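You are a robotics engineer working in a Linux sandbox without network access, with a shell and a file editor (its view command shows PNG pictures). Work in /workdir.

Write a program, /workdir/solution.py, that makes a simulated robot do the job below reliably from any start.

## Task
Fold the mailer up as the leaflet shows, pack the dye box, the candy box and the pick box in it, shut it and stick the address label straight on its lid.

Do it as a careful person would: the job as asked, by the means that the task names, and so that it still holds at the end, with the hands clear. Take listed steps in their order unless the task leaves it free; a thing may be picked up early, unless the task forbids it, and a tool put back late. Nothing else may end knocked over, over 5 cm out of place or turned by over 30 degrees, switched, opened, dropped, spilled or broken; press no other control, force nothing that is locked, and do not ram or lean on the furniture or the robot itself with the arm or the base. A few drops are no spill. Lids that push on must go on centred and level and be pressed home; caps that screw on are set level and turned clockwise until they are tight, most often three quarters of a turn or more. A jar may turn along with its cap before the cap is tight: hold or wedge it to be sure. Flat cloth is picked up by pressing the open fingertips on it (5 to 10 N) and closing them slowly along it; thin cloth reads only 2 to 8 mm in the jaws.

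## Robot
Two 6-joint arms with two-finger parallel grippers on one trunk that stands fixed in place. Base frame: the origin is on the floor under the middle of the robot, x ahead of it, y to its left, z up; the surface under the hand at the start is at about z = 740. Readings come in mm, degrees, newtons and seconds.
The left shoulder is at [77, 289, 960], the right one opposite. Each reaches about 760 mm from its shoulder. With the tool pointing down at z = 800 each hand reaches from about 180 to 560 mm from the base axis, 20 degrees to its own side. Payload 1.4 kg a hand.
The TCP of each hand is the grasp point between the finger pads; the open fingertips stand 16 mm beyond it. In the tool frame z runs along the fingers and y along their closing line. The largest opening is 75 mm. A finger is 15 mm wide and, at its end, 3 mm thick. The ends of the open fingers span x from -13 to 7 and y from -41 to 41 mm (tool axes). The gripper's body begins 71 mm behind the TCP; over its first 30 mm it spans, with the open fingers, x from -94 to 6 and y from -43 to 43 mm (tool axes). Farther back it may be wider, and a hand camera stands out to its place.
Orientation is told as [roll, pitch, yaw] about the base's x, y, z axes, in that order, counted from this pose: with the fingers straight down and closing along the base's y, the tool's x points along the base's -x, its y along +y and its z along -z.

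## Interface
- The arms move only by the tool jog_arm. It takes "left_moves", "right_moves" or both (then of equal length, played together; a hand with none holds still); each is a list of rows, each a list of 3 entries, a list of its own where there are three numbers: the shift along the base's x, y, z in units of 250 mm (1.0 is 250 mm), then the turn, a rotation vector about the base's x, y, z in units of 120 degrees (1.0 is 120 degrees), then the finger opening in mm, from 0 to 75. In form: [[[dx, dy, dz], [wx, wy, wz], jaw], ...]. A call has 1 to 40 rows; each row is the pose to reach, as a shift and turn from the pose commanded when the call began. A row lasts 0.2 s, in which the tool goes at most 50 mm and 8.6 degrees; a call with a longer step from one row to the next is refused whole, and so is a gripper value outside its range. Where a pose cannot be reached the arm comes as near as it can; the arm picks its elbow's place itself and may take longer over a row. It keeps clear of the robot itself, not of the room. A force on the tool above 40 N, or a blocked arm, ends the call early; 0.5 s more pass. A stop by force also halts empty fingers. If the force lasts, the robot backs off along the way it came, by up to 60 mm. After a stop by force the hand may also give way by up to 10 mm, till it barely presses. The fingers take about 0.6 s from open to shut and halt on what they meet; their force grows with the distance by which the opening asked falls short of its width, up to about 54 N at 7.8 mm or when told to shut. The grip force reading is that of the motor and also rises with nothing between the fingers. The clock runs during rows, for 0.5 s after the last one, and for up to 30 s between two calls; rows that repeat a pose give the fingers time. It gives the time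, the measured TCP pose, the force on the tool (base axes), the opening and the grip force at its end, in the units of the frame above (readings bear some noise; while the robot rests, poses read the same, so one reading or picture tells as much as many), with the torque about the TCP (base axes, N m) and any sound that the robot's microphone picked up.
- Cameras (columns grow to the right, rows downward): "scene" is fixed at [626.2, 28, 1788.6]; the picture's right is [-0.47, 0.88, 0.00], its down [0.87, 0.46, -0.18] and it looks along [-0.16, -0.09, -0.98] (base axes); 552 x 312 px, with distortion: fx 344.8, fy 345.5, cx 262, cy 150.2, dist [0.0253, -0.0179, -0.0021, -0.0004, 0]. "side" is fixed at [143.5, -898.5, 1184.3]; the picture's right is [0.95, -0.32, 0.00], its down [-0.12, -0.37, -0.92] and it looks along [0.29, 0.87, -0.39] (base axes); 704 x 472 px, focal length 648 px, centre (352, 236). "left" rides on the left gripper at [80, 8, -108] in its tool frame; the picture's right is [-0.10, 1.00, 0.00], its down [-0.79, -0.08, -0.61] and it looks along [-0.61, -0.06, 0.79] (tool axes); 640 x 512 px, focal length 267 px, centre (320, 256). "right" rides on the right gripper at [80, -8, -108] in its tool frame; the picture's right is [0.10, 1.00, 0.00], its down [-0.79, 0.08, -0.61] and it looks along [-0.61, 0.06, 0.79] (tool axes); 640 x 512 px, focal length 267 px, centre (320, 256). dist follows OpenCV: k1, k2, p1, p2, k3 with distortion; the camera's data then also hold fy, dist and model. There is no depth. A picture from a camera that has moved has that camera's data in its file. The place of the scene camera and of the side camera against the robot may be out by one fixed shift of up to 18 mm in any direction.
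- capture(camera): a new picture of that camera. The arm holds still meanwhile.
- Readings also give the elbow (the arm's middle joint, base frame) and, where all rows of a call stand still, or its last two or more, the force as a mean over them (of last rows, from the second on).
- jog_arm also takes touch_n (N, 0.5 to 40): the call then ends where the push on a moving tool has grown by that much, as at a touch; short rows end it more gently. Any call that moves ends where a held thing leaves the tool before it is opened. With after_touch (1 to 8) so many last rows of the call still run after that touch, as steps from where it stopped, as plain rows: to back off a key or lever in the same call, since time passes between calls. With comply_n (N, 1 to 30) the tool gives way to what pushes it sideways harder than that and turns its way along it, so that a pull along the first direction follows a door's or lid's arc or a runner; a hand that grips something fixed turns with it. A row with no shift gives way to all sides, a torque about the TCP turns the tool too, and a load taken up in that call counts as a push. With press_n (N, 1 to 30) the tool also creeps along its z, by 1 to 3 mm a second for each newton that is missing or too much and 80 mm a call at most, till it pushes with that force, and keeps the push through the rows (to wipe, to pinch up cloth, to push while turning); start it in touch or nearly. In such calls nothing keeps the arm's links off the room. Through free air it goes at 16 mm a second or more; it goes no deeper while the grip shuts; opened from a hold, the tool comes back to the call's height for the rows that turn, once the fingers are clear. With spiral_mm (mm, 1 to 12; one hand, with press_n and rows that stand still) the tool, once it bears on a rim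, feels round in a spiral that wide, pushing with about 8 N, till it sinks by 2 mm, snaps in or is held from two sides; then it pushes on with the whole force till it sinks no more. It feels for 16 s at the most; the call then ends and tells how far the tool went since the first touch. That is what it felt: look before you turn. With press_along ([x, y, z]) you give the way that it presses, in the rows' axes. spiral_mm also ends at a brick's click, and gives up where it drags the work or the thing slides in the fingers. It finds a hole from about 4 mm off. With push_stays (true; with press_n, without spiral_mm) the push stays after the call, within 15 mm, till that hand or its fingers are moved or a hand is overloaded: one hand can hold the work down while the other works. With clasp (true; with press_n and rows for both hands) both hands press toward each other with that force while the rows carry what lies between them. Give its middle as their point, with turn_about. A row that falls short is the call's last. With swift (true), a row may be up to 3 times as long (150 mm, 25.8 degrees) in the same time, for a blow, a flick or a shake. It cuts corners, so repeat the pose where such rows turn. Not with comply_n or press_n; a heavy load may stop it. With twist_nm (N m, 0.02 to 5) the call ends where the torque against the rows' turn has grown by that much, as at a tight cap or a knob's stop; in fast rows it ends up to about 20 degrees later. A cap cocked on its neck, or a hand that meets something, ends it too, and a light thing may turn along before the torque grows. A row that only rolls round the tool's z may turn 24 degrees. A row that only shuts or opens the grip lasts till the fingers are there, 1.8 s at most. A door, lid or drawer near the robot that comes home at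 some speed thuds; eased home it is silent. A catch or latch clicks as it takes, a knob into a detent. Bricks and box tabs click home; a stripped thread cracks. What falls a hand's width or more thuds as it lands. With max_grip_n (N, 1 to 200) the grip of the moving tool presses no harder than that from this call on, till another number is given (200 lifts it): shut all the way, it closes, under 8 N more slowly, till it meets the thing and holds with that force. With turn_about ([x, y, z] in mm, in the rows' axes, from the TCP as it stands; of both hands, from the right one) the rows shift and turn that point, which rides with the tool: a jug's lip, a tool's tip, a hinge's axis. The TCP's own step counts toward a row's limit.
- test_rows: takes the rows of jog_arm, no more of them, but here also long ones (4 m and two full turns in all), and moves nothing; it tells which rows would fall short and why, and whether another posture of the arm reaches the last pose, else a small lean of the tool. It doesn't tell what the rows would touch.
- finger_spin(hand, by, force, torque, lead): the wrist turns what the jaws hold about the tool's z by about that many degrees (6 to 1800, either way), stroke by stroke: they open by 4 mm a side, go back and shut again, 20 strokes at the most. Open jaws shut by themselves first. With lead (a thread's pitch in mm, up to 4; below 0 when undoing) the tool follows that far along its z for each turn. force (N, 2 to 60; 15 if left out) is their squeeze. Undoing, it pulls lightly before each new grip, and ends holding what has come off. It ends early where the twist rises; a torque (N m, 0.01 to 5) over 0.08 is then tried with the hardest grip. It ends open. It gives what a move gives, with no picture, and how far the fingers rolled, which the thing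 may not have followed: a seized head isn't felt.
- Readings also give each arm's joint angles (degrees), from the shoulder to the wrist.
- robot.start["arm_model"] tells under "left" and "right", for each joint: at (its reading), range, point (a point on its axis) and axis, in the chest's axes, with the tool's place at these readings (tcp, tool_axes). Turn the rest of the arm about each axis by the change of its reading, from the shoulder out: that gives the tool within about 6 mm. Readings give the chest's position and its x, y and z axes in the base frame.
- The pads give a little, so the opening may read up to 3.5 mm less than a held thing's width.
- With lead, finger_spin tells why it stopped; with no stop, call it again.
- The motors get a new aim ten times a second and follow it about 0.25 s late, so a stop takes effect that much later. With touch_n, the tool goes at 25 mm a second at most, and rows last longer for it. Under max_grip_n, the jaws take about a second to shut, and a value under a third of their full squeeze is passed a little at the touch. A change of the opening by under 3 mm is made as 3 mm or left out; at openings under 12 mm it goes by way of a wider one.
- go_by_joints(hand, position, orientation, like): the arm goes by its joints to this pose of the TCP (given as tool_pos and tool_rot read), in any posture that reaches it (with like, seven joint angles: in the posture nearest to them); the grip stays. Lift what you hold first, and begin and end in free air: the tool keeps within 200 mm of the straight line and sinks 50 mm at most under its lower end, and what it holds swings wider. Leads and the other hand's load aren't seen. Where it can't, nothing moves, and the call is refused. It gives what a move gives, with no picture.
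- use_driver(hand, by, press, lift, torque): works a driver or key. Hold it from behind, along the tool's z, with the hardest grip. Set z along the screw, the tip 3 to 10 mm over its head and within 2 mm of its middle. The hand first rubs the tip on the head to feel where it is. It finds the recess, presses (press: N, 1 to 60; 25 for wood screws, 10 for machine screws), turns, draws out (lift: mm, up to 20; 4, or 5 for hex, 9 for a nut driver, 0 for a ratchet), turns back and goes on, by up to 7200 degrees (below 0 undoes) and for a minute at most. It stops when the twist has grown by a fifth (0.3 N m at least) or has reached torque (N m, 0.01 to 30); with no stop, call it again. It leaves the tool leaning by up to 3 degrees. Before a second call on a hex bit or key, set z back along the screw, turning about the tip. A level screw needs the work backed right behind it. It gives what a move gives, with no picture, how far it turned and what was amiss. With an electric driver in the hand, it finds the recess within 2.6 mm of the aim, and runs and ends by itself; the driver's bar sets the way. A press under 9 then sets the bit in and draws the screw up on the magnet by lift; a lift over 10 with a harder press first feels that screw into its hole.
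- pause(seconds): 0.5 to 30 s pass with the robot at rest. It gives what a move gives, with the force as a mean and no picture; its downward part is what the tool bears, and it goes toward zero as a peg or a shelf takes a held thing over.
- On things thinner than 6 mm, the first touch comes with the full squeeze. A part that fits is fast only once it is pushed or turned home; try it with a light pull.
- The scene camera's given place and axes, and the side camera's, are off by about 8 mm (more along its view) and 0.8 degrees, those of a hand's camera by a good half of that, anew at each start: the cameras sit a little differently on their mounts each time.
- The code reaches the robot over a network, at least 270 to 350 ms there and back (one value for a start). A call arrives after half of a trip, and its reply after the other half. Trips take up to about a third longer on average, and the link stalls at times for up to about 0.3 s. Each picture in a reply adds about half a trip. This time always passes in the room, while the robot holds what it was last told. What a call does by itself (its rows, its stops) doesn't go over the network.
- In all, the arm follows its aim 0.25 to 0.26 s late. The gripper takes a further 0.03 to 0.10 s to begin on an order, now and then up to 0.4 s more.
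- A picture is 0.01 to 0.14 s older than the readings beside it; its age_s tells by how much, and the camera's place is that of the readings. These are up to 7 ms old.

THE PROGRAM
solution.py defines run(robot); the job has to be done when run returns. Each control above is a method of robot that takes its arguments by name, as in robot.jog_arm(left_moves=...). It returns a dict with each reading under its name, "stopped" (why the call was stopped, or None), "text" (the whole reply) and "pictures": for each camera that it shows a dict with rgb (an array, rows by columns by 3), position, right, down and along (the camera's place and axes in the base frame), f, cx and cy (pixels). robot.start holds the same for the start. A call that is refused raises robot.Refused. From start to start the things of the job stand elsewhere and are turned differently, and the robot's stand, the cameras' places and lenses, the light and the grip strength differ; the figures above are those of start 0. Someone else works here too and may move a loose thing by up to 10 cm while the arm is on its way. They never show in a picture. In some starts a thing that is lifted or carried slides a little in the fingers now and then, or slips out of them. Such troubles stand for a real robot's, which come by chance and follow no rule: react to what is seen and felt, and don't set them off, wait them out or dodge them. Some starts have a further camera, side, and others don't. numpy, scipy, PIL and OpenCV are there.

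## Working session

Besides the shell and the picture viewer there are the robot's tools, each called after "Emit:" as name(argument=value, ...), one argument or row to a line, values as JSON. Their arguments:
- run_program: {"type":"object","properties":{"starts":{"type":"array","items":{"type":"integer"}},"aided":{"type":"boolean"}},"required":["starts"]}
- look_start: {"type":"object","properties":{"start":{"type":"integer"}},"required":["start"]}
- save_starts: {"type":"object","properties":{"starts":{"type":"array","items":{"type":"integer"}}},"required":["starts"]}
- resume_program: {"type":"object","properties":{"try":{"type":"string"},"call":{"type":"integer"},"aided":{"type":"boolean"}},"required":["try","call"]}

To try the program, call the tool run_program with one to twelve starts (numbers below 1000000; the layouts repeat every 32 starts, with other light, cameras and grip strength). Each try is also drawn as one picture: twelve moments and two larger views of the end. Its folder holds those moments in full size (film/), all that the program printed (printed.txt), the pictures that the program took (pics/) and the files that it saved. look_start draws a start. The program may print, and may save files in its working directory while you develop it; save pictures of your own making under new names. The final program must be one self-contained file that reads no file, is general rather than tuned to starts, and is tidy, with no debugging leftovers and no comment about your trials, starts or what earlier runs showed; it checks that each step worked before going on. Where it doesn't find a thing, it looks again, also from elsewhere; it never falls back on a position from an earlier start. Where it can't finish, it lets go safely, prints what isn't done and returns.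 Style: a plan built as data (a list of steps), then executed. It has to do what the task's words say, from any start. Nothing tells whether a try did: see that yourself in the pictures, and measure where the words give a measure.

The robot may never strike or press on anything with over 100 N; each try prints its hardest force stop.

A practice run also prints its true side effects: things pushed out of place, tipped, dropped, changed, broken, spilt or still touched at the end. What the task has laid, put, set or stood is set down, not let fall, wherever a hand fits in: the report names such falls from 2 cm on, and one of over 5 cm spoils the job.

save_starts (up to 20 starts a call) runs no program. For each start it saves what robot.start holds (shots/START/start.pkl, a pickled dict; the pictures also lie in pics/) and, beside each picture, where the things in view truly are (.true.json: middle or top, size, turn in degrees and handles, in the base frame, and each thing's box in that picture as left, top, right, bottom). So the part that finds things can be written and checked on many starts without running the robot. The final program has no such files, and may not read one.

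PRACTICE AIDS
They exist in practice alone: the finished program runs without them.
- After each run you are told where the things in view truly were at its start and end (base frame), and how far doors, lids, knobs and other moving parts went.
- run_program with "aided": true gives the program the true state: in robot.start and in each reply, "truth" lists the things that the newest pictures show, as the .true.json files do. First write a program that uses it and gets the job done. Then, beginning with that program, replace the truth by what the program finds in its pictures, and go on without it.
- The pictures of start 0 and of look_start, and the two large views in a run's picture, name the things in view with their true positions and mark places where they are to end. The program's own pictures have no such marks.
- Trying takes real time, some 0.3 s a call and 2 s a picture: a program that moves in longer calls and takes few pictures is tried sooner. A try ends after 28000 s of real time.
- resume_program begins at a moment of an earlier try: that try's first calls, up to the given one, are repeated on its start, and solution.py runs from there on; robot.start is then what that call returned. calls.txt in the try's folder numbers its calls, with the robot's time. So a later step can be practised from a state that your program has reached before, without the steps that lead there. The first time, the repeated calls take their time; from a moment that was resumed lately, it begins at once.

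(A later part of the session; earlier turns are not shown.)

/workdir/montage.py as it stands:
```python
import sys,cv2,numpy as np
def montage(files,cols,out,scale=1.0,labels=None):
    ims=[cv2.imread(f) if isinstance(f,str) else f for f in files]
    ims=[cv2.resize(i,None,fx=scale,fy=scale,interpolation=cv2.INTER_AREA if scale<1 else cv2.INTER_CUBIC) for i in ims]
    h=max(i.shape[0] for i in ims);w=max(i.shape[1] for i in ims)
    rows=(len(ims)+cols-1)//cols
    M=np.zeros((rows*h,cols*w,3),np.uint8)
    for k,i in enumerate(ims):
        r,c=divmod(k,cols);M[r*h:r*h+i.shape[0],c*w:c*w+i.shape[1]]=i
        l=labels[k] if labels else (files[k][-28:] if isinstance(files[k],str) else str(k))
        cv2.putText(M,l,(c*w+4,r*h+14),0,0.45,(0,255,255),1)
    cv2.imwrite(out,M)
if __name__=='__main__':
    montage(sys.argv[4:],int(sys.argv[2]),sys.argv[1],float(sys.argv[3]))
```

```bash
cd /workdir; cat src/j_pack.py src/k_shut.py
```

```text
# ---------------------------------------------------------------- the boxes

PACKING_LEAN = 27      # this keeps the hand clear of the front wall and the wrist clear of the lid


def box_grip(name, lean, flip=0, offset=0):
    """The open fingers round a box, in the box's frame."""
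    return Spot(rz(flip) @ (offset, 0, 3.5), rz(flip) @ ry(lean) @ rz(90), BOXES[name][1] + 20).raised()


def packing_grip(name, flip=0):
    return box_grip(name, PACKING_LEAN, flip, 4)


def box_demand(job, hand, name, grip, avoid, mailer=None):
    outline, card = dense([rectangle(*BOXES[name])], 30), (mailer or job.mailer).surface()
    standing = card[card[:, 2] > TABLE + 30]
    return Demand(job, done_by(hand, [grip, grip.shifted(z=70)]), outline, outline * 1.3, avoid, standing if len(standing) else None)


def others(job, name):
    return [box_outline(other, place) for other, place in job.boxes.items() if other != name]


def nearest_hand(job, place):
    return job.rig.left if place.y > 0 else job.rig.right


def look_for_box(job, hand, name):
    """Finds a box anew from close by, or else from farther up."""
    last = job.boxes[name]
    for distance, radius in ((230, 130), (340, 260)):
        view = job.picture_of(hand, last, 0, distance)
        view.hide(job.mailer.polygons() if job.angle("back wall") > 45 else [], 2)
        place = find_box([view], name, Chart.around(last, radius, 2.5))
        if place:
            job.boxes[name] = place
            if place.distance(last) < 60:
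                return
            return look_for_box(job, hand, name)
    raise Trouble(f"the {name} is not to be found")


def box_way(hand, grip, here, goal):
    """Places from here to a goal, turning the way round that the wrist allows, and the joints' least leeway on it."""
    short = wrap(goal.yaw - here.yaw)
    ways = [[Frame(*values) for values in np.linspace((here.x, here.y, here.yaw), (goal.x, goal.y, here.yaw + turn), 10)]
            for turn in (short, short - math.copysign(360, short))]
    return max(((way, min(2, *(hand.leeway([grip], place) for place in way))) for way in ways), key=lambda choice: choice[1])


def holds_box(hand, name):
    return abs(hand.opening - BOXES[name][1] + 1) < 5


def take_box(job, hand, name, grip):
    """Grips a box, unless it has gone from its place meanwhile. Returns the hold, in the box's frame, or None."""
    place = job.boxes[name]
    with hand.working_in(place):
        hand.travel(grip.shifted(z=80), rest=1)
        view = job.rig.shoot(hand)
        if view.cover([box_outline(name, place) + (0, 0, BOX_HEIGHT)], (0.3 - bare(view)) * view.open) < 0:
            return None
        miss = hand.miss(grip.shifted(z=22), 120)
        hand.go(grip.shifted(*miss), speed=40, rest=1)
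        hand.go(replace(grip, grip=0).shifted(*miss), rest=6, max_grip_n=24)
        if holds_box(hand, name):
            return replace(grip, tip=hand.spot().tip, grip=0)
        hand.grip(grip.jaw, max_grip_n=200)
        hand.go(grip.shifted(z=80), speed=100)


def set_box_down(job, hand, name, hold, floor=0):
    """Lowers a box to its place in the hand's frame and lets go. Tells whether the fingers still had it there."""
    if holds_box(hand, name):
        miss = hand.miss(hold.shifted(z=floor + 10))
        hand.go(hold.shifted(*miss).shifted(z=floor).pressing(2), speed=20, rest=1)
    came = holds_box(hand, name)
    job.boxes[name] = Frame(*hand.true_pose()[0][:2], hand.frame.yaw)
    hand.grip(BOXES[name][1] + 12, max_grip_n=200)
    hand.go(hold.opened(hand.jaw).shifted(z=floor / 2 + 40).backed(65), speed=100)
    return came


def held_box(hand, name, hold, slid=0, swung=0):
    """The corners of a box in the fingers, if it has slid along their pads and swung between them by so much."""
    (length, width), spot = BOXES[name], hand.spot()
    block = corners((-length / 2, length / 2), (-width / 2, width / 2), (0, BOX_HEIGHT)) - hold.tip + (slid, 0, -5)
    return hand.frame.to_base((((block @ ry(swung).T + (0, 0, 5)) @ hold.turn @ spot.turn.T) + spot.tip) @ hand.mirror)


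def sits_well(view, hand, name, hold):
    """Whether a box is still in the fingers as it was taken, and by how much it has swung between them."""
    worth = np.where(box_colour(view, name), view.open, -view.open * bare(view))

    def score(values):
        points = held_box(hand, name, hold, *values)
        return view.cover([points[cv2.convexHull(view.project(points).astype(np.float32), returnPoints=False).ravel()]], worth)

    slid, swung = climb(score, max(corners(range(-32, 33, 8), range(-75, 76, 15)), key=score), (4, 8))[0]
    return abs(slid) < 9 and abs(swung) < 16, swung


def move_box(job, hand, name, grip, goal):
    """Picks a box up and sets it down elsewhere on the table. Tells whether it came along."""
    way, hold = box_way(hand, grip, job.boxes[name], goal)[0], take_box(job, hand, name, grip)
    if not hold:
        return False
    hand.follow([hand.command(hold.shifted(z=28), place) for place in way], speed=120)
    with hand.working_in(goal):
        return set_box_down(job, hand, name, hold)


def taking_demands(job, hand, name):
    """Grips by which a box may be picked up, each with what it asks."""
    near = job.table.clear_of(others(job, name))
    return [(grip, box_demand(job, hand, name, grip, near)) for lean in range(-40, 41, 10) for flip in (0, 180)
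            for grip in [box_grip(name, lean, flip)]]


def drag_box(job, hand, name):
    """Draws a box that the hand cannot take to a handier place, with the fingertips pressed on its top."""
    here, outline = job.boxes[name], dense([rectangle(*BOXES[name])], 30)
    demands = [demand for _, demand in taking_demands(job, hand, name)]
    near, card = job.table.clear_of(others(job, name)), job.table.clear_of(job.mailer.polygons())

    def cost(goal):
        swept = np.vstack([place.to_base(outline) for place in straight_way(here, goal)])
        tight = np.maximum(0, (12 - near(swept).min(), 12 - job.table.room(swept).min(), -job.table.inset(swept).min(), -card(swept).min() / 2))
        return min(demand.cost(goal) for demand in demands) + 10 * tight.sum() + goal.distance(here) / 5

    goal = min((Frame(here.x + x, here.y + y, here.yaw) for x, y in corners(range(-135, 136, 30), range(-135, 136, 30))), key=cost)
    frame = facing(hand, here)
    shift = frame.to_local(goal.origin) @ hand.mirror
    spots = [Spot((0, 0, BOX_HEIGHT + 1), rx(lean) @ rz(yaw), 20).raised() for lean in range(-30, 46, 5) for yaw in (0, 45, -45)]
    spot = min(spots, key=lambda spot: Demand(job, done_by(hand, [spot, spot.shifted(*shift), spot.shifted(z=40)]), outline, outline, near).cost(frame)
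               + 9 * (3 - np.trace(spot.turn)))
    with hand.working_in(frame):
        hand.travel(spot.shifted(z=70))
        hand.go(spot.shifted(z=14), rest=1)
        height = hand.settle(spot.pressing(5))
        hand.go(spot.pressing(5).shifted(*shift).shifted(z=height), speed=40, rest=1)
        hand.go(spot.shifted(*shift).shifted(z=70), speed=80)
    job.boxes[name] = goal


def packing_demands(job, hand, name):
    """What each of the two grips asks by which a box can go straight into the mailer."""
    near = job.table.clear_of(others(job, name))
    mailer = job.mailer if job.angle("back wall") > 45 else job.folded
    return {flip: box_demand(job, hand, name, packing_grip(name, flip), near, mailer) for flip in (0, 180)}


def best_parking(job, hand, name, area):
    """A grip on a box and a place for it outside an area, from where it can be packed; None if it cannot be taken."""
    here, near, outside = job.boxes[name], job.table.clear_of(others(job, name)), job.table.clear_of(area)
    takes = sorted(((demand.cost(here) + 20 * (1 - grip.turn[2, 2]), grip, demand) for grip, demand in taking_demands(job, hand, name)
                    if demand.allows(here)), key=lambda take: take[0])
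    if not takes:
        return None
    packing, outline, options = packing_demands(job, hand, name), dense([rectangle(*BOXES[name])], 30), []
    for x, y in corners(np.arange(job.table.front + 35, 700, 15), hand.side * np.arange(60, 520, 15)):
        rooms = job.table.room(np.linspace((here.x, here.y), (x, y), 12))
        crossing = rooms.min()
        for place in [Frame(x, y, yaw) for yaw in range(0, 180, 30) if crossing > min(25, rooms[0] - 3) and outside(vec((x, y))) > 15]:
            points = place.to_base(outline)
            spare = min(outside(points).min() + 10, near(points).min() - 8, job.table.room(points).min(), job.table.inset(points).min())
            if spare > 5:
                cost = min(demand.cost(place) for demand in packing.values())
                options.append((cost + max(0, 30 - spare) ** 2 / 8 + max(0, 60 - crossing) ** 2 / 20 + place.distance(here) / 40, place))
    if not options:
        raise Trouble(f"there is no room for the {name}")
    choices = [(cost + taking + demand.cost(turned), grip, turned) for cost, place in sorted(options, key=lambda option: option[0])[:80]
               for taking, grip, demand in takes[:8] for turned in (place, Frame(place.x, place.y, place.yaw + 180))]
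    return min(sorted(choices, key=lambda choice: choice[0])[:100],
               key=lambda choice: choice[0] - 10 * box_way(hand, choice[1], here, choice[2])[1])[1:]


def park_box(job, name, area):
    """Sees to it that a box lies outside an area and ready to be packed. Returns the hand for it and whether it was moved."""
    hand, outside, parked = nearest_hand(job, job.boxes[name]), job.table.clear_of(area), False
    rest(hand.other)
    for _ in range(8):
        look_for_box(job, hand, name)
        place = job.boxes[name]
        ready = max(demand.margins(place).min() for demand in packing_demands(job, hand, name).values()) > 1.5
        if parked or ready and outside(dense([box_outline(name, place)])).min() > 0:
            return hand, parked
        choice = best_parking(job, hand, name, area)
        if choice:
            parked = move_box(job, hand, name, *choice)
        else:
            drag_box(job, hand, name)
    raise Trouble(f"the {name} cannot be set aside")


def plan_places(job, spots):
    """Chooses the place for packing. Returns polygons that cover the mailer and the low hands at all places on the way there."""
    free, rig = job.table.clear_of([]), job.rig
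    stages = [(spots, {}), (front_wall_work(rig.right), {}), (ear_work(job), {"front wall": 90}),
              (roll_work(rig.left), rolled(rig.right)), (closing_work(job), rolled(rig.left))]
    area, mailer = [], job.mailer
    for work, angles in stages:
        demand = mailer_demand(job, work, mailer.changed(**angles), free)
        place = best_station(job, demand, mailer)
        for each in [mailer] + (route(job, place) if work is spots else straight_way(mailer, place)):
            mailer = mailer.changed((each.x, each.y, each.yaw), **angles)
            area += mailer.polygons()
        area += [place.to_base(rectangle(24, 24) + point) for point in demand.low]
    job.folded = mailer
    return area


def park_boxes(job, area):
    def distance(name):
        place = job.boxes[name]
        return math.hypot(place.x - 60, abs(place.y) - 300)

    for name in sorted(job.boxes, key=distance):
        park_box(job, name, area)
    for hand in job.rig.hands:
        rest(hand)


def put_in_mailer(job, hand, name):
    """Sets a box down in the middle of the mailer, on those already there. If it slips in the fingers, it goes back."""
    demands, here = packing_demands(job, hand, name), job.boxes[name]
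    flip = min(demands, key=lambda each: demands[each].cost(here))
    hold = take_box(job, hand, name, packing_grip(name, flip))
    if not hold:
        return
    with hand.working_in(here):
        hand.go(hold.shifted(z=100), speed=80)
    for _ in range(2):
        expected = job.mailer.place()
        with hand.working_in(Frame(*expected.to_base((0, -2, 0))[:2], expected.yaw + 90 * hand.side - flip)):
            hand.travel(hold.shifted(z=55).backed(65), 150, rest=1)
            view = job.rig.shoot(hand)
            fast, swung = sits_well(view, hand, name, hold) if holds_box(hand, name) else (True, 0)
            view.hide([held_box(hand, name, hold)], 8)
            if not fast:
                break
            if not job.recognise([view], {}, 0.45) or job.mailer.distance(expected) < 12:
                hand.go(hold.shifted(z=85), speed=80)
                set_box_down(job, hand, name, hold, 2 * HALF + BOX_HEIGHT * len(job.packed))
                return
    with hand.working_in(here):
        hand.travel(hold.shifted(z=100), 150)
        hand.go(hold.shifted(u=np.clip(swung, -30, 30), z=50), speed=80)
        set_box_down(job, hand, name, hold)


def look_into_mailer(job, hand, name):
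    """How many square mm of a box's colour show within the mailer, and how many stick out over its front wall."""
    view, chart = job.picture(hand, INTO), Chart.around(job.mailer, 180, 2.0)
    colour = ndimage.binary_opening(chart.lay(view, box_colour(view, name) * view.open, LID_HINGE[2]) > 0.5, np.ones((2, 2)))
    return [4 * int((colour & (chart.draw([job.mailer.to_base(area)]) > 0)).sum())
            for area in (rectangle(190, 116), rectangle(150, 36, shift=-81))]


def push_box_in(hand):
    """Pushes a box that has come to lie on the front wall back, so that it slides into the mailer."""
    spots = [Spot((0, v, z), rx(PACKING_LEAN), 16) for v, z in ((-120, 120), (-120, 77), (-46, 77), (-38, 62), (-46, 120))]
    hand.travel(spots[0])
    hand.go(*spots[1:], speed=40)


def pack_box(job, name):
    hand, near = nearest_hand(job, job.boxes[name]), job.mailer.distance(job.boxes[name]) < 200
    for _ in range(8):
        rest(hand.other)
        job.look(hand, BEFORE)
        inside, over = look_into_mailer(job, hand, name) if near else (0, 0)
        if over > 150:
            push_box_in(hand)
        elif inside > 400:
            job.packed.append(name)
            del job.boxes[name]
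            return
        elif not bring_mailer(job):
            rest(hand)
            hand, parked = park_box(job, name, [job.mailer.to_base(rectangle(300, 170))])
            if parked:
                job.look(hand, BEFORE)
            put_in_mailer(job, hand, name)
            near = True
    raise Trouble(f"the {name} does not get into the mailer")


def packing_work(job):
    return [(hand, Spot((0, -8, height), rx(PACKING_LEAN), 60)) for hand in job.rig.hands for height in (20, 100)]


# ---------------------------------------------------------------- shutting the lid

LID_HINGE = vec(0, 59, 71.6)
LID_LENGTH = 114.4
AGAINST_FRONT = Spot((0, -63, 30), rx(32) @ ry(35) @ rz(90))


def wing_push(angle, lid=59.0, radius=40):
    """One finger behind the standing lid, the other against the back of a wing."""
    across = np.interp(angle, (0, 90, 150), (3.4, 2, HALF))
    u, v = vec(92.5, lid) + radius * polar(-angle) + across * polar(90 - angle)
    jaw = max(0, lid + HALF + np.interp(angle, (100, 135), (12, 0)) - v)
    return Spot((u, v, 138), ry(68) @ rz(90), jaw, (-np.interp(angle, (0, 90, 160), (0, 5, 3)), 0, 0), -1)


def flap_hold(flap, lid, jaw=0):
    """The fingers on both faces of the tuck flap. Both angles count from upright, toward the robot."""
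    return Spot(LID_HINGE + (45, 0, 0) + rx(lid) @ (0, 0, LID_LENGTH) + rx(flap) @ (0, 0, 36), rx(flap) @ ry(45) @ rz(90), jaw)


def flap_push(angle, lid, above=0):
    """One finger behind the lid, the other on top of the folded flap."""
    point = rx(angle) @ (0, HALF, 44)
    jaw = HALF + np.interp(angle, (60, 110), (8, 0)) - point[1]
    tip = LID_HINGE + (25, 0, 0) + rx(lid) @ (point + (0, 0, LID_LENGTH + above + 2.5))
    return Spot(tip, rx(lid) @ ry(25) @ rz(90), jaw, (0, 0, -np.interp(angle, (50, 100, 150), (0, 9, 7))), -1)


def tucking(lid, flap, back, radius, force=0, spare=0, above=0):
    """One finger on the lid so far from the flap's crease, the other on the flap, which they keep folded."""
    along = polar(lid + 90)
    crease = LID_HINGE[1:] + LID_LENGTH * along
    on_flap = crease + radius * polar(lid + flap + 90) + HALF * polar(lid + flap)
    span = crease - back * along + (HALF + spare) * polar(lid) - on_flap
    turn = rx(math.degrees(math.atan2(span[1], span[0]))) @ ry(12 + 13 * max(0, 1 - lid / 40)) @ rz(90)
    return Spot((10, *(on_flap + above * along)), turn, np.hypot(*span), (0, 0, -force), -1)


def on_lid(lid, v, force, back):
    return Spot((10, v, 74 + (59 - v) * math.tan(math.radians(90 - lid))), rx(back) @ ry(12) @ rz(90), 72, (0, 0, -force), 1)


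def closing_work(job):
    left, right = job.rig.hands
    each = [ON_FRONT, wing_push(-12, radius=80), wing_push(-22), wing_push(158)]
    shutting = [flap_hold(0, 0).backed(60), flap_hold(78, -20), flap_push(60, 0, 25), tucking(0, 90, 0, 44, above=20),
                tucking(67, 112, 43, 36)]
    return packing_work(job) + done_by(left, each + [AGAINST_FRONT]) + done_by(right, each + shutting) + labelling_work(job)


def lid_lean(job):
    return job.angle("lid") + job.angle("back wall") - 90


@contextmanager
def held_by_front(hand):
    """The hand holds the mailer by its front wall meanwhile."""
    take_wall(hand, ON_FRONT, 85)
    yield
    release_wall(hand)


def look_from_front(job, hand, spans=None):
    rest(hand.other)
    job.look(hand, BEFORE, {"lid": (-15, 25), **(spans or {})})


def fold_wing(job, hand):
    """Bends a wing of the lid well beyond upright, so that it stays standing."""
    crease = f"{hand.name} lid wing"
    for _ in range(5):
        look_from_front(job, hand.other, {crease: (-15, 110)})
        angle = job.angle(crease)
        if angle > 76:
            return
        if bring_mailer(job):
            continue
        with held_by_front(hand.other):
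            job.look(hand, BESIDE, {"lid": (-15, 25)})
            lid = 59 - 66.4 * math.tan(math.radians(lid_lean(job)))
            hand.travel(wing_push(angle - 12, lid, 85))
            hand.go(wing_push(angle - 22, lid), speed=80, rest=1)
            hand.go(*[wing_push(turned, lid) for turned in np.linspace(angle - 10, 90, 8)], speed=40, rest=1)
            hand.go(*[wing_push(turned, lid) for turned in np.linspace(100, 160, 7)], speed=30, rest=8)
            hand.go(*[wing_push(turned, lid) for turned in np.linspace(160, 70, 7)], wing_push(60, lid, 70), speed=50, rest=1)
            hand.nudge((0, 0, 60), speed=120)
            job.mailer.angles[crease] = 88
            rest(hand)
    raise Trouble(f"the {crease} does not stay folded")


def fold_flap(job):
    hand = job.rig.right
    look_from_front(job, hand.other)
    with held_by_front(hand.other):
        for _ in range(5):
            job.look(hand, BESIDE, {"lid": (-15, 25), "tuck flap": (-15, 110)})
            lid, flap = lid_lean(job), job.angle("tuck flap")
            if flap > 78:
                rest(hand)
                return
            if flap < 45:
                around = flap_hold(lid + flap, lid, 44)
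                hand.travel(around.backed(70))
                hand.go(around, speed=80, rest=1)
                hand.pinch(flap_hold(lid + flap, lid))
                hand.go(*[flap_hold(*angles) for angles in np.linspace((lid + flap, lid), (78, lid - 20), 8)], rest=8)
                hand.go(*[flap_hold(*angles) for angles in np.linspace((78, lid - 20), (52, 0), 4)])
                hand.grip(30)
                hand.go(flap_hold(52, 0, 30).backed(70))
                job.mailer.angles["tuck flap"] = 58
            else:
                hand.travel(flap_push(flap, lid, 50))
                hand.go(flap_push(flap, lid, 25))
                hand.go(*[flap_push(turned, lid) for turned in np.linspace(flap, 150, 10)], speed=30, rest=6)
                hand.go(*[flap_push(turned, lid) for turned in np.linspace(150, 70, 7)], flap_push(70, lid, 40), speed=60)
                job.mailer.angles["tuck flap"] = 84
        raise Trouble("the tuck flap does not stay folded")


def tuck_in(job, hand):
    """Brings the lid down with its flap held folded, so that the flap goes in behind the front wall."""
    first, flap = lid_lean(job), min(90, job.angle("tuck flap"))

    def lowering(start, end):
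        return [tucking(lid, 113, 20 + 0.35 * lid, 44 - 0.1 * lid, 5) for lid in np.linspace(start, end, 5)]

    hand.travel(tucking(first, flap, 0, 44, spare=10, above=50))
    hand.go(tucking(first, flap, 0, 44, spare=10, above=15))
    hand.go(tucking(first, flap + 10, 10, 44, 3, 8), tucking(first, 108, 17, 44, 5, 4), tucking(first, 113, 20, 44, 5), speed=30, rest=2)
    if first < 25:
        hand.other.travel(AGAINST_FRONT.backed(50))
        hand.other.go(AGAINST_FRONT, speed=60, rest=1)
        hand.go(*lowering(first, 34), speed=40, rest=1)
        job.mailer.angles["lid"] = first = 34
        hand.other.go(AGAINST_FRONT.shifted(60, -15, 10), AGAINST_FRONT.shifted(150, -15, 60), speed=120)
        rest(hand.other)
    hand.go(*lowering(first, 55), speed=40, rest=1)
    hand.go(*[tucking(lid, 112, 20 + 0.35 * lid, 44 - 0.12 * lid, 5) for lid in (61, 67)], speed=30, rest=1)
    hand.go(on_lid(68, -5, 5, 15), speed=30, rest=1)
    hand.go(on_lid(80, -10, 5, 5), on_lid(90, -12, 14, 0), speed=30, rest=3)
    hand.nudge((0, 0, 60), speed=120)
    job.mailer.angles.update({"lid": 90, "tuck flap": 90})


def shut_lid(job):
    hand = job.rig.right
    for _ in range(4):
        look_from_front(job, hand.other, {"lid": (-15, 95)})
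        rest(hand.other)
        job.look(hand, ASIDE, {"lid": (-15, 95), "tuck flap": (50, 110)})
        if job.angle("lid") > 85:
            return
        tuck_in(job, hand)
    raise Trouble("the lid does not stay shut")
```

```bash
cd /workdir; cat src/l_label.py src/d_view2.py
```

```text
# ---------------------------------------------------------------- the label

LID_TOP = 72
ON_LABEL = Spot((34, 18, LID_TOP), ry(25))
HANGING = (0, -6, 6)        # u, v and yaw at which the drooping label shows when it is held right


def label_hold(lean, jaw=0, peeled=0):
    """The fingers on both faces of the label's free corner, in the label's frame."""
    tip = vec(16, 0, LABEL_HEIGHT) + ry(-peeled) @ (vec(18, -16, 0) + rx(lean) @ (0, 0, 15))
    return Spot(tip, ry(-peeled) @ rx(lean) @ rz(90), jaw)


def label_on_lid(above, jaw=0, back=0):
    """The same hold, with the label over the middle of the lid."""
    return Spot(vec(34, -12 - back, LID_TOP + above) + rx(68) @ (0, 0, 15), rx(68) @ rz(90), jaw)


def labelling_work(job):
    return done_by(job.rig.right, [label_on_lid(1), label_on_lid(60, back=40)], ON_LABEL)


def look_for_label(job, hand):
    """Finds the label on its feeder anew from close by, or else from farther up."""
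    last = job.label
    for distance, radius in ((200, 130), (300, 260)):
        view = job.picture_of(hand, last, LABEL_HEIGHT, distance)
        place = find_label([view], Chart.around(last, radius, 2.0))
        if place:
            job.label = place
            return look_for_label(job, hand) if place.distance(last) > 50 else None
    raise Trouble("the label is not to be found")


def take_label(job):
    """Pinches the label's free corner and peels it off the feeder."""
    hand = job.rig.right
    rest(hand.other)
    look_for_label(job, hand)

    def spots(lean):
        around = label_hold(lean, 44)
        return [around.shifted(v=-40, z=70), around.shifted(v=-35), around, label_hold(lean, peeled=20)]

    lean = max(range(40, 76, 5), key=lambda lean: min(hand.leeway(spots(lean), job.label), 8) - abs(lean - 55) / 10)
    with hand.working_in(job.label):
        hand.travel(spots(lean)[0])
        hand.go(spots(lean)[1], rest=1)
        hand.go(label_hold(lean, 44), speed=50, rest=2)
        hand.go(label_hold(lean), rest=6, max_grip_n=200)
        hand.go(label_hold(lean, peeled=10), label_hold(lean, peeled=20).shifted(z=4), speed=10, spin=10, rest=2)
        hand.go(label_hold(lean, peeled=20).shifted(z=25), label_hold(lean).shifted(v=-20, z=90), speed=30, rest=1)
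    view = job.rig.shoot(hand)
    if view.cover([job.label.to_base(rectangle(LABEL, LABEL, LABEL_HEIGHT))], (white(view) - 0.5) * view.open) > 0:
        raise Trouble("the label has stayed on the feeder")


def aim_label(job):
    """The frame in which the right hand lays the label down so that it comes to lie straight, however it is held."""
    mailer = job.mailer
    seen = find_label_over(job.picture(job.rig.left, ON_LABEL.backed(150)), mailer, LID_TOP + 40)
    wanted = Frame(*mailer.to_base((*HANGING[:2], 0))[:2], mailer.yaw + HANGING[2])
    if not seen or not 1 < max(seen.distance(wanted) / 8, abs(seen.yaw - wanted.yaw) / 7) < 4:
        return mailer
    return Frame(*wanted.to_base(seen.to_local(mailer.origin))[:2], mailer.yaw + wanted.yaw - seen.yaw)


def stick_label(job):
    """Lays the label on the lid. The left hand holds it down while the right one draws out from under it."""
    left, right = job.rig.hands
    job.look(left, BEFORE.shifted(z=60))
    rest(left)
    right.travel(label_on_lid(100), 120)
    right.go(label_on_lid(55), speed=60, rest=3)
    with right.working_in(aim_label(job)):
        right.go(label_on_lid(55), speed=40, rest=2)
        right.go(label_on_lid(8), speed=20, rest=2)
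        right.go(label_on_lid(1).pressing(2), speed=20, rest=4)
        with held_down(left, ON_LABEL.pressing(10)):
            right.go(label_on_lid(3, 10), rest=4)
            right.go(label_on_lid(13, 10, 25), speed=20, rest=2)
            right.go(label_on_lid(60, 10, 40))
    rest(right)


def press_label(job):
    """Sees that the label lies straight on the lid, and presses it down all over."""
    hand = job.rig.right
    job.look(hand, BEFORE.shifted(z=60))
    label = find_label_over(job.picture(hand, ON_LABEL.backed(110)), job.mailer, LID_TOP)
    if not label or abs(label.yaw - job.mailer.yaw) > 10 or label.distance(job.mailer) > 40:
        raise Trouble("the label does not lie straight on the lid")
    spots = [Spot((u, v, LID_TOP + 1), rx(10)) for v in (0, 32, -32) for u in (0, 32, -32)]
    with hand.working_in(label):
        hand.travel(spots[0].shifted(z=50))
        for spot in spots:
            hand.go(spot.shifted(z=14), speed=80)
            hand.go(spot.shifted(z=4), spot.pressing(9), speed=40, rest=3)
            hand.go(spot.shifted(z=14), speed=80)
    rest(hand)


# ---------------------------------------------------------------- the table, the boxes and the label

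BOX_HEIGHT = 16
BOXES = {"pick box": (90, 45), "candy box": (80, 50), "dye box": (85, 52)}
LABEL, LABEL_HEIGHT = 95, 75
CLUTTER = 75        # what stands on the table is taken to be this high
TRUNK = 150.0       # the robot's own foot reaches this far ahead


def wood_colour(views, blank):
    """Red, blue and light of the table round the blank, as one camera shows them."""
    chart = Chart(cell=8.0)
    shape = chart.draw(blank.polygons())
    ring = cv2.dilate(shape, np.ones((11, 11))) > cv2.dilate(shape, np.ones((5, 5)))
    pixels = [np.dstack([chart.lay(view, image) for image in (view.red, view.blue, view.light)])
              [ring & (chart.lay(view, view.open) > 0.9)] for view in views]
    return np.median(np.vstack(pixels), axis=0)


def tints(view):
    """How much redder, bluer and lighter than the table each pixel is."""
    return view.red - view.wood[0], view.blue - view.wood[1], view.light / view.wood[2]


def bare(view):
    """Pixels that show the table or the card."""
    red, blue, light = tints(view)
    return ((np.abs(red - 0.06) < 0.19) & (np.abs(blue + 0.02) < 0.21) & (light > 0.25)) | (view.card > 0)


def box_colour(view, name):
    red, blue, light = tints(view)
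    return {"pick box": (red > 0.15) & (blue < np.minimum(-0.2, 0.5 - 1.4 * red)), "candy box": (red < -0.28) & (blue < 0.2),
            "dye box": (red > -0.2) & (blue > np.maximum(0.38, 0.25 + 0.5 * red)) & ((light > 0.3) | (red > 0.2))}[name]


def find_box(views, name, chart):
    """A box that lies on the table, known by its size, its colour and the eye printed on it: its place, or None."""
    length, width = BOXES[name]
    table = chart.merge(views, bare, BOX_HEIGHT - 4)
    other = chart.merge(views, lambda view: ~bare(view), BOX_HEIGHT - 4)
    colour = chart.merge(views, lambda view: box_colour(view, name), BOX_HEIGHT - 4)
    eye = chart.merge(views, lambda view: tints(view)[1] > 0.22, BOX_HEIGHT)
    top = [rectangle(length + 2, width + 2)]
    layers = [(other, 1, top, []), (np.minimum(2 * colour, 1), 0.6, top, []), (table, 0.8, [rectangle(length + 26, width + 26)], top),
              (np.minimum(1.5 * eye, 1), 0.5, [rectangle(20, 20) + (0.27 * length, 0, 0)], [])]
    place, _ = chart.match(layers, range(0, 360, 6))
    place, shares = chart.match(layers, place.yaw + np.arange(-4, 5, 2))
    return place if (shares > (0.55, 0.3, 0.45, 0.35)).all() else None


def white(view, least=0.65):
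    """Pixels that show the label, with its print filled in."""
    _, blue, light = tints(view)
    return cv2.morphologyEx(((blue > 0.27) & (light > least)).astype(np.uint8), cv2.MORPH_CLOSE, np.ones((7, 7)))


def sheet_layers(paper):
    sheet = [rectangle(LABEL, LABEL)]
    return [(paper, 1, sheet, []), (paper, -1, [rectangle(LABEL + 24, LABEL + 24)], sheet)]


def find_label(views, chart):
    """The label on its feeder: its place (v points from its free end to the feeder), or None."""
    dark = chart.merge(views, lambda view: (tints(view)[2] < 0.55) & ~bare(view), LABEL_HEIGHT)
    layers = sheet_layers(chart.merge(views, white, LABEL_HEIGHT))
    layers.append((dark, 0.6, [rectangle(120, 118, shift=35)], [rectangle(LABEL, LABEL)]))
    place, _ = chart.match(layers, range(-138, -41, 6))
    place, (inside, outside, feeder) = chart.match(layers, place.yaw + np.arange(-4, 4.1, 0.5))
    return place if inside - outside > 0.45 and feeder > 0.1 else None


def find_label_over(view, mailer, height):
    """The label at some height over the mailer: its place, or None."""
    chart = Chart.around(mailer, 130, 1.5)
    paper = chart.merge([view], lambda view: white(view, 0.3), height)
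    place, (inside, outside) = chart.match(sheet_layers(paper), mailer.yaw + np.arange(-42, 43, 1.5))
    return place if inside - outside > 0.45 else None


def signed_distance(mask, cell):
    return ((ndimage.distance_transform_edt(mask) - ndimage.distance_transform_edt(mask == 0)) * cell).astype(np.float32)


def box_outline(name, place, margin=0):
    return place.to_base(rectangle(BOXES[name][0] + 2 * margin, BOXES[name][1] + 2 * margin))


class Table:
    """Where the table top is and what stands on it, apart from the mailer and the boxes."""

    def __init__(self, views, blank, boxes, label):
        self.chart = chart = Chart()
        free = (chart.merge(views, bare) > 0.4) | (cv2.dilate(chart.draw(blank.polygons()), np.ones((3, 3))) > 0)
        pieces, _ = ndimage.label(ndimage.binary_opening(free, np.ones((3, 3))))
        free = pieces == np.bincount(pieces.ravel())[1:].argmax() + 1
        self.front = max(TRUNK, np.median([row[cells].min() for row, cells in zip(chart.x, free) if cells.sum() > 50]))
        top = np.zeros(free.shape, np.uint8)
        cv2.fillConvexPoly(top, cv2.convexHull(cv2.findNonZero((free & (chart.x >= self.front)).astype(np.uint8))), 1)
        loose = chart.draw([box_outline(name, place, 15) for name, place in boxes.items()])
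        inner = ndimage.binary_erosion(top, iterations=3) & (loose == 0)
        blue = ndimage.median_filter(np.where(loose, 0.1, chart.merge(views, lambda view: np.clip(tints(view)[1], -0.05, 0.5))), 3)
        pale = (ndimage.white_tophat(blue, 30) > 0.11) & (cv2.dilate(chart.draw(blank.polygons()), np.ones((7, 7))) == 0)
        covered = ndimage.binary_opening(inner & (~free | pale & (blue > 0.1)), np.ones((2, 2)))
        feeder = chart.draw([label.to_base(rectangle(LABEL, LABEL)), label.to_base(rectangle(120, 118, shift=35))])
        self.taken = ndimage.binary_opening(ndimage.binary_closing(covered, np.ones((12, 12))), np.ones((7, 7))) | (feeder > 0)
        self.to_things, self.to_edge = signed_distance(~self.taken, chart.cell), signed_distance(top, chart.cell)

    def clutter(self):
        """Points on top of what stands on the table."""
        points = np.dstack([self.chart.x, self.chart.y, np.full_like(self.chart.x, TABLE + CLUTTER)])
        return points[::7, ::7][self.taken[::7, ::7]]

    def clear_of(self, polygons):
        """A function that tells how far points are from these polygons."""
        distances = signed_distance(self.chart.draw(polygons) == 0, self.chart.cell)
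        return lambda points: sample(distances, self.chart.index(points), 500.0) if polygons else np.full(len(points), 500.0)

    def room(self, points):
        """How far these points are from the nearest thing that stands on the table."""
        return sample(self.to_things, self.chart.index(points), 500.0)

    def inset(self, points):
        """How far within the table's edge these points are."""
        return sample(self.to_edge, self.chart.index(points), -100.0)
```

```bash
cd /workdir; cat src/d_view.py; cat off.py; cat ed.py build.py
```

```text
# ---------------------------------------------------------------- pictures

def sample(image, pixels, fill=0.0):
    grid = np.asarray(pixels, np.float32).reshape(len(pixels), -1, 2)
    if not grid.size:
        return np.zeros(pixels.shape[:-1])
    return cv2.remap(image, grid, None, cv2.INTER_LINEAR, borderValue=fill).reshape(pixels.shape[:-1])


class View:
    """A picture, the pose of its camera and what its pixels look like."""

    def __init__(self, picture):
        self.position = vec(*picture["position"])
        self.axes = vec(picture["right"], picture["down"], picture["along"]).T
        self.focal, self.centre = vec(picture["f"], picture.get("fy", picture["f"])), vec(picture["cx"], picture["cy"])
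        self.rgb = picture["rgb"]
        if "dist" in picture:
            lens = vec((self.focal[0], 0, self.centre[0]), (0, self.focal[1], self.centre[1]), (0, 0, 1))
            self.rgb = cv2.undistort(self.rgb, lens, vec(*picture["dist"]))
        red, green, blue = cv2.split(cv2.GaussianBlur(self.rgb.astype(np.float32), (0, 0), 0.7) + 3)
        self.light, self.red, self.blue = green, np.log(red / green), np.log(blue / green)
        self.redness, self.shade = red - 1.7 * green, np.log(green + 8)
        self.card = ((self.red > 0.53) & ((self.blue > np.minimum(-0.6, 0.25 - 1.3 * self.red)) | (green < 32)) & (red > 22)).astype(np.float32)
        self.open = np.ones_like(self.card)

    def moved(self, change):
        """The same picture with its camera shifted (first three values) and turned (last three)."""
        other = copy.copy(self)
        other.position, other.axes = self.position + change[:3], rotation(change[3:]) @ self.axes
        return other

    def project(self, points):
        local = (points - self.position) @ self.axes
        return local[..., :2] / np.maximum(local[..., 2:], 1) * self.focal + self.centre

    def outline(self, polygon):
        """A polygon in the picture, cut off close before the lens."""
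        depth = (polygon - self.position) @ self.axes[:, 2] - 20
        if depth.min() > 0:
            return self.project(polygon)
        kept = []
        for a, b, da, db in zip(polygon, np.roll(polygon, -1, axis=0), depth, np.roll(depth, -1)):
            if da > 0:
                kept.append(a)
            if da * db < 0:
                kept.append(a + (b - a) * da / (da - db))
        return self.project(np.reshape(kept, (-1, 3)))

    def mask(self, polygons):
        mask = np.zeros(self.card.shape, np.uint8)
        for polygon in polygons:
            pixels = self.outline(polygon)
            if len(pixels):
                cv2.fillPoly(mask, [(pixels * 8).astype(np.int32)], 1, shift=3)
        return mask

    def cover(self, polygons, worth):
        """The sum of the worth of the pixels that the polygons cover."""
        mask = self.mask(polygons)
        return cv2.mean(worth, mask)[0] * cv2.countNonZero(mask)

    def hide(self, solids, margin):
        """Leaves out the pixels that these convex solids hide."""
        mask = np.zeros(self.card.shape, np.uint8)
        for solid in solids:
            points = ((solid[:, None] + solid[None]) / 2).reshape(-1, 3)
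            points = points[(points - self.position) @ self.axes[:, 2] > 20]
            if len(points) > 2:
                cv2.fillConvexPoly(mask, cv2.convexHull(self.project(points).astype(np.int32)), 1)
        self.open[cv2.dilate(mask, np.ones((2 * margin + 1,) * 2, np.uint8)) > 0] = 0

    def card_worth(self):
        return (2 * self.card - 1) * self.open

    def find_rim(self, mailer, names, reach):
        """Matches the outline of the panels against the background with the card's edge in the picture.

        Returns each match's panel, its place on the flat blank, the pixel found and the normal there.
        """
        panels, flat, placed, out = mailer.rim(self.position, names)
        free = np.isinf(mailer.first_hit(self.position, np.vstack([placed + out * 1.5, placed + out * 5])))
        keep = free.reshape(2, -1).all(axis=0) & ((placed - self.position) @ self.axes[:, 2] > 40)
        panels, flat, pixels = panels[keep], flat[keep], self.project(placed[keep])
        normals = self.project(placed[keep] + out[keep]) - pixels
        normals /= np.linalg.norm(normals, axis=1, keepdims=True)
        steps = np.arange(-reach - 3, reach + 3.1, 0.5)
        line = pixels[:, None] + normals[:, None] * steps[:, None]
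        redness, card, seen = sample(self.redness, line), sample(self.card, line), sample(self.open, line)
        fall = redness[:, :-2] - redness[:, 2:]
        before, here, after = fall[:, 4:-6], fall[:, 5:-5], fall[:, 6:-4]
        edge = (here >= before) & (here > after) & (here > 6) & (card[:, :-12] > 0.9) & (card[:, 12:] < 0.1)
        edge &= (seen[:, :-12] > 0.9) & (seen[:, 12:] > 0.9)
        offsets = steps[6:-6] + (before - after) / np.minimum(before + after - 2 * here, -1e-6) / 4
        nearest = np.where(edge, np.abs(offsets), np.inf).argmin(axis=1)
        rows = np.flatnonzero(edge.any(axis=1))
        found = pixels[rows] + normals[rows] * offsets[rows, nearest[rows], None]
        self.sought = int(sample(self.open, pixels).sum())
        return panels[rows], flat[rows], found, normals[rows]


def fit(views, mailer, spread, place_spread=None, creases=(), names=tuple(PANELS), reaches=(8, 4, 2.5)):
    """Fits the cameras, the mailer's place and some of its creases to the card's edges in the pictures.

    spread and place_spread tell how far the cameras and the place may be off. Returns the views,
    the mailer, the information matrix and how many edge points fit.
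    """
    sigma = np.concatenate([np.tile(spread, len(views)), place_spread or (1e-3,) * 3, [4.0] * len(creases)])
    change, first = np.zeros(len(sigma)), 6 * len(views)

    def state(change):
        angles = {name: mailer.angles[name] + step for name, step in zip(creases, change[first + 3:])}
        model = mailer.changed(vec(mailer.x, mailer.y, mailer.yaw) + change[first:first + 3], **angles)
        return [view.moved(change[6 * i:6 * i + 6]) for i, view in enumerate(views)], model

    def misfit(change):
        moved, model = state(change)
        poses, errors = model.poses(), []
        for view, (groups, flat, found, normals) in zip(moved, matches):
            placed = np.zeros_like(flat)
            for name, rows in groups.items():
                placed[rows] = flat[rows] @ poses[name][0].T + poses[name][1]
            errors.append(((view.project(placed) - found) * normals).sum(axis=1))
        return np.concatenate(errors)

    for reach in reaches:
        moved, model = state(change)
        matches = [view.find_rim(model, names, reach) for view in moved]
        matches = [({name: panels == name for name in set(panels)}, *rest) for panels, *rest in matches]
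        errors, scale = misfit(change), max(0.7, reach / 4)
        slopes = np.array([(misfit(change + step) - errors) / 0.01 for step in np.eye(len(change)) * 0.01]).T
        for _ in range(4):
            weights = 0.25 / (scale ** 2 + errors ** 2)
            information = slopes.T @ (slopes * weights[:, None])
            change -= np.linalg.solve(information + np.diag(sigma ** -2), slopes.T @ (weights * errors) + change / sigma ** 2)
            errors = misfit(change)
    return *state(change), information, (int((np.abs(errors) < 1.5).sum()), sum(view.sought for view in moved))


def edge_support(view, mailer, names):
    """How well the picture bears out the outlines of these panels, also where card lies behind them."""
    panels, _, placed, out = mailer.rim(view.position, names)
    weights = np.where(np.char.endswith(panels, "wing"), 2.0, 5.0)      # edge on, a wing borrows the lid's outline
    seen = (mailer.first_hit(view.position, placed + out * 1.5) > 0.98) & ((placed - view.position) @ view.axes[:, 2] > 40)
    pixels = view.project(placed[seen])
    normals = view.project(placed[seen] + out[seen]) - pixels
    size = np.linalg.norm(normals, axis=1, keepdims=True)
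    normals /= size
    across = sample(view.shade, pixels[:, None] + normals[:, None] * vec(-3, -1, 1, 3)[:, None])
    along = sample(view.shade, pixels[:, None] + normals[:, None, ::-1] * vec((2, -2), (-2, 2)))
    step = np.abs(across[:, 2] - across[:, 1]) + np.abs(across[:, 3] - across[:, 0]) / 3 - np.abs(along[:, 0] - along[:, 1]) / 3
    step = np.maximum(step, 0) ** 2
    return float((step / (step + 0.05) - 0.35) @ (sample(view.open, pixels) * size[:, 0] * weights[seen]))


def scan_crease(views, mailer, name, low, high):
    """The angle of one crease that the pictures bear out best, with a slight lean to the one expected."""
    names, worths = with_children([name]), [view.card_worth() for view in views]

    def score(angle):
        model = mailer.changed(**{name: angle})
        polygons = model.polygons()
        support = sum(edge_support(view, model, names) + view.cover(polygons, worth) / 25 for view, worth in zip(views, worths))
        return support - 0.1 * abs(angle - mailer.angles[name])

    best = max(np.arange(low, high + 1, 2.5), key=score)
    return max(best + np.arange(-1.5, 1.6, 0.75), key=score)


def locate(views, mailer, spans, far=False):
    """Finds the mailer's place, and the creases in spans, near where they are expected.

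    Returns the mailer as seen and the share of its expected outline that the pictures show.
    """
    worths = [view.card_worth() for view in views]
    spread, still = (1, 1, 1, 0.15, 0.15, 0.15), [name for name in PANELS if name not in with_children(spans)]

    def cover(model):
        polygons = model.polygons()
        return sum(view.cover(polygons, worth) for view, worth in zip(views, worths))

    def covering(model):
        return model.changed(climb(lambda place: cover(model.changed(place)), (model.x, model.y, model.yaw), (8, 8, 4))[0])

    def fitted(model, spans):
        moved, model, _, _ = fit(views, model, spread, (10, 10, 4), names=still)
        for name, span in spans.items():
            model.angles[name] = scan_crease(moved, model, name, *span)
        _, model, _, (found, sought) = fit(views, model, spread, (5, 5, 2), tuple(spans), reaches=(4, 2.5))
        return model, found / max(sought, 40)

    if far:
        shifts = corners(range(-120, 121, 30), range(-120, 121, 30), range(-45, 46, 15))
        mailer = max((mailer.changed(shift + (mailer.x, mailer.y, mailer.yaw)) for shift in shifts), key=cover)
    results = [fitted(covering(mailer), spans)]
    if results[0][1] < 0.7:
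        results += [fitted(mailer, spans), fitted(covering(results[0][0]), spans)]
        for name, (low, high) in list(spans.items())[:1]:
            start = max((covering(mailer.changed(**{name: angle})) for angle in np.linspace(low, high, 2 + int((high - low) / 15))), key=cover)
            results.append(fitted(start, {**spans, name: (start.angles[name] - 10, start.angles[name] + 10)}))
    return max(results, key=lambda result: result[1] + cover(result[0]) / 4000 / len(views))


class Chart:
    """A grid of cells on the table, in base axes, to lay pictures down on."""

    def __init__(self, x=(60, 1000), y=(-750, 650), cell=4.0):
        self.corner, self.cell = vec(x[0], y[0]), cell
        self.x, self.y = np.meshgrid(np.arange(*x, cell), np.arange(*y, cell))

    @classmethod
    def around(cls, place, radius, cell):
        return cls((place.x - radius, place.x + radius), (place.y - radius, place.y + radius), cell)

    def lay(self, view, image, height=0):
        return sample(image, view.project(np.dstack([self.x, self.y, np.full_like(self.x, TABLE + height)])))

    def index(self, points):
        return (np.asarray(points)[..., :2] - self.corner) / self.cell

    def draw(self, polygons):
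        mask = np.zeros(self.x.shape, np.uint8)
        for polygon in polygons:
            cv2.fillPoly(mask, [(self.index(polygon) * 8).astype(np.int32)], 1, shift=3)
        return mask

    def merge(self, views, evidence, height=0):
        """The mean of some evidence over the pictures, with steep views counting most."""
        total, weights = 0, 1e-3
        for view in views:
            slant = np.hypot(self.x - view.position[0], self.y - view.position[1]) / (view.position[2] - TABLE - height)
            weight = self.lay(view, view.open * np.where(view.rgb[..., 0] > 250, 0.1, 1).astype(np.float32), height)
            weight /= (1 + slant ** 2) ** 2
            total, weights = total + weight * self.lay(view, evidence(view).astype(np.float32), height), weights + weight
        return (total / weights).astype(np.float32)

    def match(self, layers, yaws):
        """The best place for a pattern, and the mean of each layer's evidence there.

        A layer is (evidence, weight, polygons, polygons to leave out).
        """
        radius = self.cell * (2 + max(np.hypot(*polygon.T[:2]).max() for layer in layers for polygon in layer[2]) // self.cell)
        stencil, pad = Chart((-radius, radius + 1), (-radius, radius + 1), self.cell), int(radius / self.cell)
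        found = []
        for yaw in yaws:
            turn, means = rz(yaw).T, []
            for evidence, _, polygons, holes in layers:
                shape = stencil.draw([each @ turn for each in polygons]) > stencil.draw([each @ turn for each in holes])
                means.append(cv2.matchTemplate(np.pad(evidence, pad), (shape / shape.sum()).astype(np.float32), cv2.TM_CCORR))
            _, score, _, cell = cv2.minMaxLoc(sum(layer[1] * mean for layer, mean in zip(layers, means)))
            found.append((score, Frame(*(self.corner + vec(*cell) * self.cell), yaw), vec(*[mean[cell[::-1]] for mean in means])))
        return max(found, key=lambda each: each[0])[1:]


def find_blank(views):
    """The flat blank, wherever it lies, and how well it fits (1 at best)."""
    chart, polygons = Chart(cell=8.0), [panel.outline for panel in PANELS.values()]
    card = chart.merge(views, lambda view: view.card)
    border = [polygon + (*(30 * polar(angle)), 0) for polygon in polygons for angle in range(0, 360, 90)]
    place, (inside, outside) = chart.match([(card, 1, polygons, []), (card, -0.6, border, polygons)], range(-180, 180, 5))
    return Mailer(place.x, place.y, place.yaw), inside - 0.6 * outside


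def align(view, blank):
    """Fits a camera that may be several degrees off to the flat blank. Returns its change and that one's information."""
    worth, polygons = view.card_worth(), blank.polygons()
    rough = climb(lambda turn: view.moved(vec(0, 0, 0, *turn)).cover(polygons, worth), (0, 0, 0), (2, 2, 2), 2)[0]
    (fitted,), _, information, (count, _) = fit([view.moved(vec(0, 0, 0, *rough))], blank, (15, 15, 15, 5, 5, 5),
                                           reaches=(18, 10, 6, 4, 2.5, 2))
    return fitted, information[:6, :6], count
"""offline helpers (development only)"""
import sys,pickle,glob,time
sys.path.insert(0,'/workdir')
import numpy as np,cv2,job,truths
from job import *
from montage import montage
np.set_printoptions(precision=1,suppress=True,linewidth=200)
class Fake:
    class Refused(Exception): pass
    def __init__(s,read): s.start=read
    def capture(s,camera): return {**s.p['read'],'pictures':{camera:{'rgb':rgb(s.p),**s.p['pic']}}}
def rgb(p): return cv2.imdecode(p['png'],1) if 'png' in p else p['pic']['rgb']
def load(run): return pickle.load(open(glob.glob('/workdir/runs/%s/log.pkl'%run)[0],'rb'))
def rig_of(L=None,m=None,cal=True):
    read=L['pics'][0]['read'] if L else pickle.load(open('/workdir/shots/28/start.pkl','rb'))
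    rig=Rig(Fake(read),m or Mailer())
    if L and 'cal' in L and cal:
        for h in rig.hands: h.calibration=Calibration(h.side,L['cal'][h.name]);h.wood=L.get('wood',{}).get(h.name)
    return rig
def view_of(rig,p):
    rig.robot.p=p;return rig.shoot(getattr(rig,p['cam'],None))
def true_blank(s):
    t=truths.truth(s%32)['mailer'];return Mailer(*t['centre'][:2],t['yaw'])
def drawn(view,polys,col=(0,255,255),im=None,s=1):
    if im is None:
        im=view.rgb[...,::-1].copy();im[view.open==0]//=2;im=cv2.resize(im,None,fx=s,fy=s,interpolation=cv2.INTER_CUBIC)
    for p in polys:
        o=view.outline(p)
        if len(o): cv2.polylines(im,[(((o+.5)*s-.5)*8).astype(np.int32)],True,col,1,cv2.LINE_AA,3)
    return im
def survey108(s):
    L=load('108_start%d'%s);L['cal'],b=pickle.load(open('/workdir/v/cal108.pkl','rb'))[s];b=Mailer(*b);rig=rig_of(L,b)
    return rig,b,[view_of(rig,p) for p in L['pics'] if p['cam']!='scene']
def state(run,i):
    j,i,n,T=pickle.load(open(glob.glob('/workdir/states/%s_%02d_*.pkl'%(run,i))[0],'rb'));j.rig.robot=Fake(j.rig.last);return j
def angles(p): return {t['name'][7:]:t['now'] for t in p['truth'] or [] if t['name'].startswith('mailer ') and 'now' in t}
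def moves(run,a,b,hand=None):
    """print the calls a..b: fingertip in the mailer's frame, push, opening"""
    L=load(run);rig=rig_of(L);ms=L['moves']
    for k,m in enumerate(ms):
        if a<=m['n']<=b:
            looks=[l for l in L['looks'] if L['pics'][l['pic']]['n']<m['n']]
            fr=looks[-1]['seen'] if looks else HOME;rig.last=m['read'];nxt=ms[min(k+1,len(ms)-1)];s=''
            for h in rig.hands:
                moved=k==0 or np.abs(vec(*m['read'][h.name+'_tool_pos'])-ms[k-1]['read'][h.name+'_tool_pos']).max()>.5 or abs(m['read'][h.name+'_opening']-ms[k-1]['read'][h.name+'_opening'])>.5
                if (hand is None and moved) or h.name==hand:
                    h.frame=fr;h.aim=nxt['aim'][h.name];sp=h.spot()
                    s+=' %s tip %s jaw %.1f push %s F %s'%(h.name[0],sp.tip.round(1),h.opening,h.push().round(),vec(*m['read'][h.name+'_contact_force']).round())
            print(m['n'],'%.0f'%m['read']['time'],[w for w in m['where'] if w.split(':')[0] not in('go','follow','send','call')][-1],s,m['read'].get('heard') or '',str(m['read']['stopped'] or '')[:40])
def show_looks(run,pics,out='v/a.png',cols=2,scale=.8):
    L=load(run);rig=rig_of(L);ims=[]
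    for i in pics:
        p=L['pics'][i];v=view_of(rig,p);ls=[l for l in L['looks'] if l['pic']==i]
        ims.append(drawn(v,(ls[0]['seen'] if ls else p['mailer']).polygons()) if p['cam'] in('left','right') else v.rgb[...,::-1].copy())
    montage(ims,cols,out,scale,['%d n%d %s'%(i,L['pics'][i]['n'],L['pics'][i]['cam']) for i in pics])
def looks(run):
    L=load(run)
    print(' | '.join('%d n%d %.2f '%(l['pic'],L['pics'][l['pic']]['n'],l['share'])+' '.join('%s %.0f/%.0f'%(''.join(w[0] for w in n.split()),l['seen'].angles[n],angles(L['pics'][l['pic']]).get(n,np.nan)) for n in l['spans']) for l in L['looks']))
def sub(f,a,b):
    f='/workdir/src/'+f;s=open(f).read();assert s.count(a)==1,(f,s.count(a),a);open(f,'w').write(s.replace(a,b,1))
def between(f,a,b,new):
    f='/workdir/src/'+f;s=open(f).read();i=s.index(a);k=s.index(b,i+1) if b else len(s);open(f,'w').write(s[:i]+new+s[k:])
import glob
open('/workdir/job.py','w').write(''.join(open(f).read() for f in sorted(glob.glob('/workdir/src/*.py'))))
```

```bash
cd /workdir; python3 build.py; (timeout 280 python3 dry.py 0 27 19 > v/d1.txt 2>&1 &) ; timeout 280 python3 dry.py 9 15 29 > v/d2.txt 2>&1; sleep 5; cat v/d1.txt v/d2.txt
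```

```text
== 0 calls 320 time 629 cpu 38
  1 M415,-45,-96 reach l move_box/set_box_down 1; other r leave/nudge 8; other r picture/travel 21
  FAILED 10 TypeError("attribute name must be string, not 'int'") []
== 27 calls 291 time 567 cpu 31
  6 M334,-68,-96 slab l crease_front_wall 7
  FAILED 10 TypeError("attribute name must be string, not 'int'") []
== 9 calls 293 time 573 cpu 30
  FAILED 10 TypeError("attribute name must be string, not 'int'") []
== 15 calls 293 time 573 cpu 28
  1 M429,-60,-108 clutter l set_box_down/grip 3
  FAILED 10 TypeError("attribute name must be string, not 'int'") []
== 29 calls 296 time 584 cpu 30
  1 M328,90,-90 slab l bring_blank/carry -7
  7 M331,34,-90 slab r stroke/settle 8
  FAILED 10 TypeError("attribute name must be string, not 'int'") []
```

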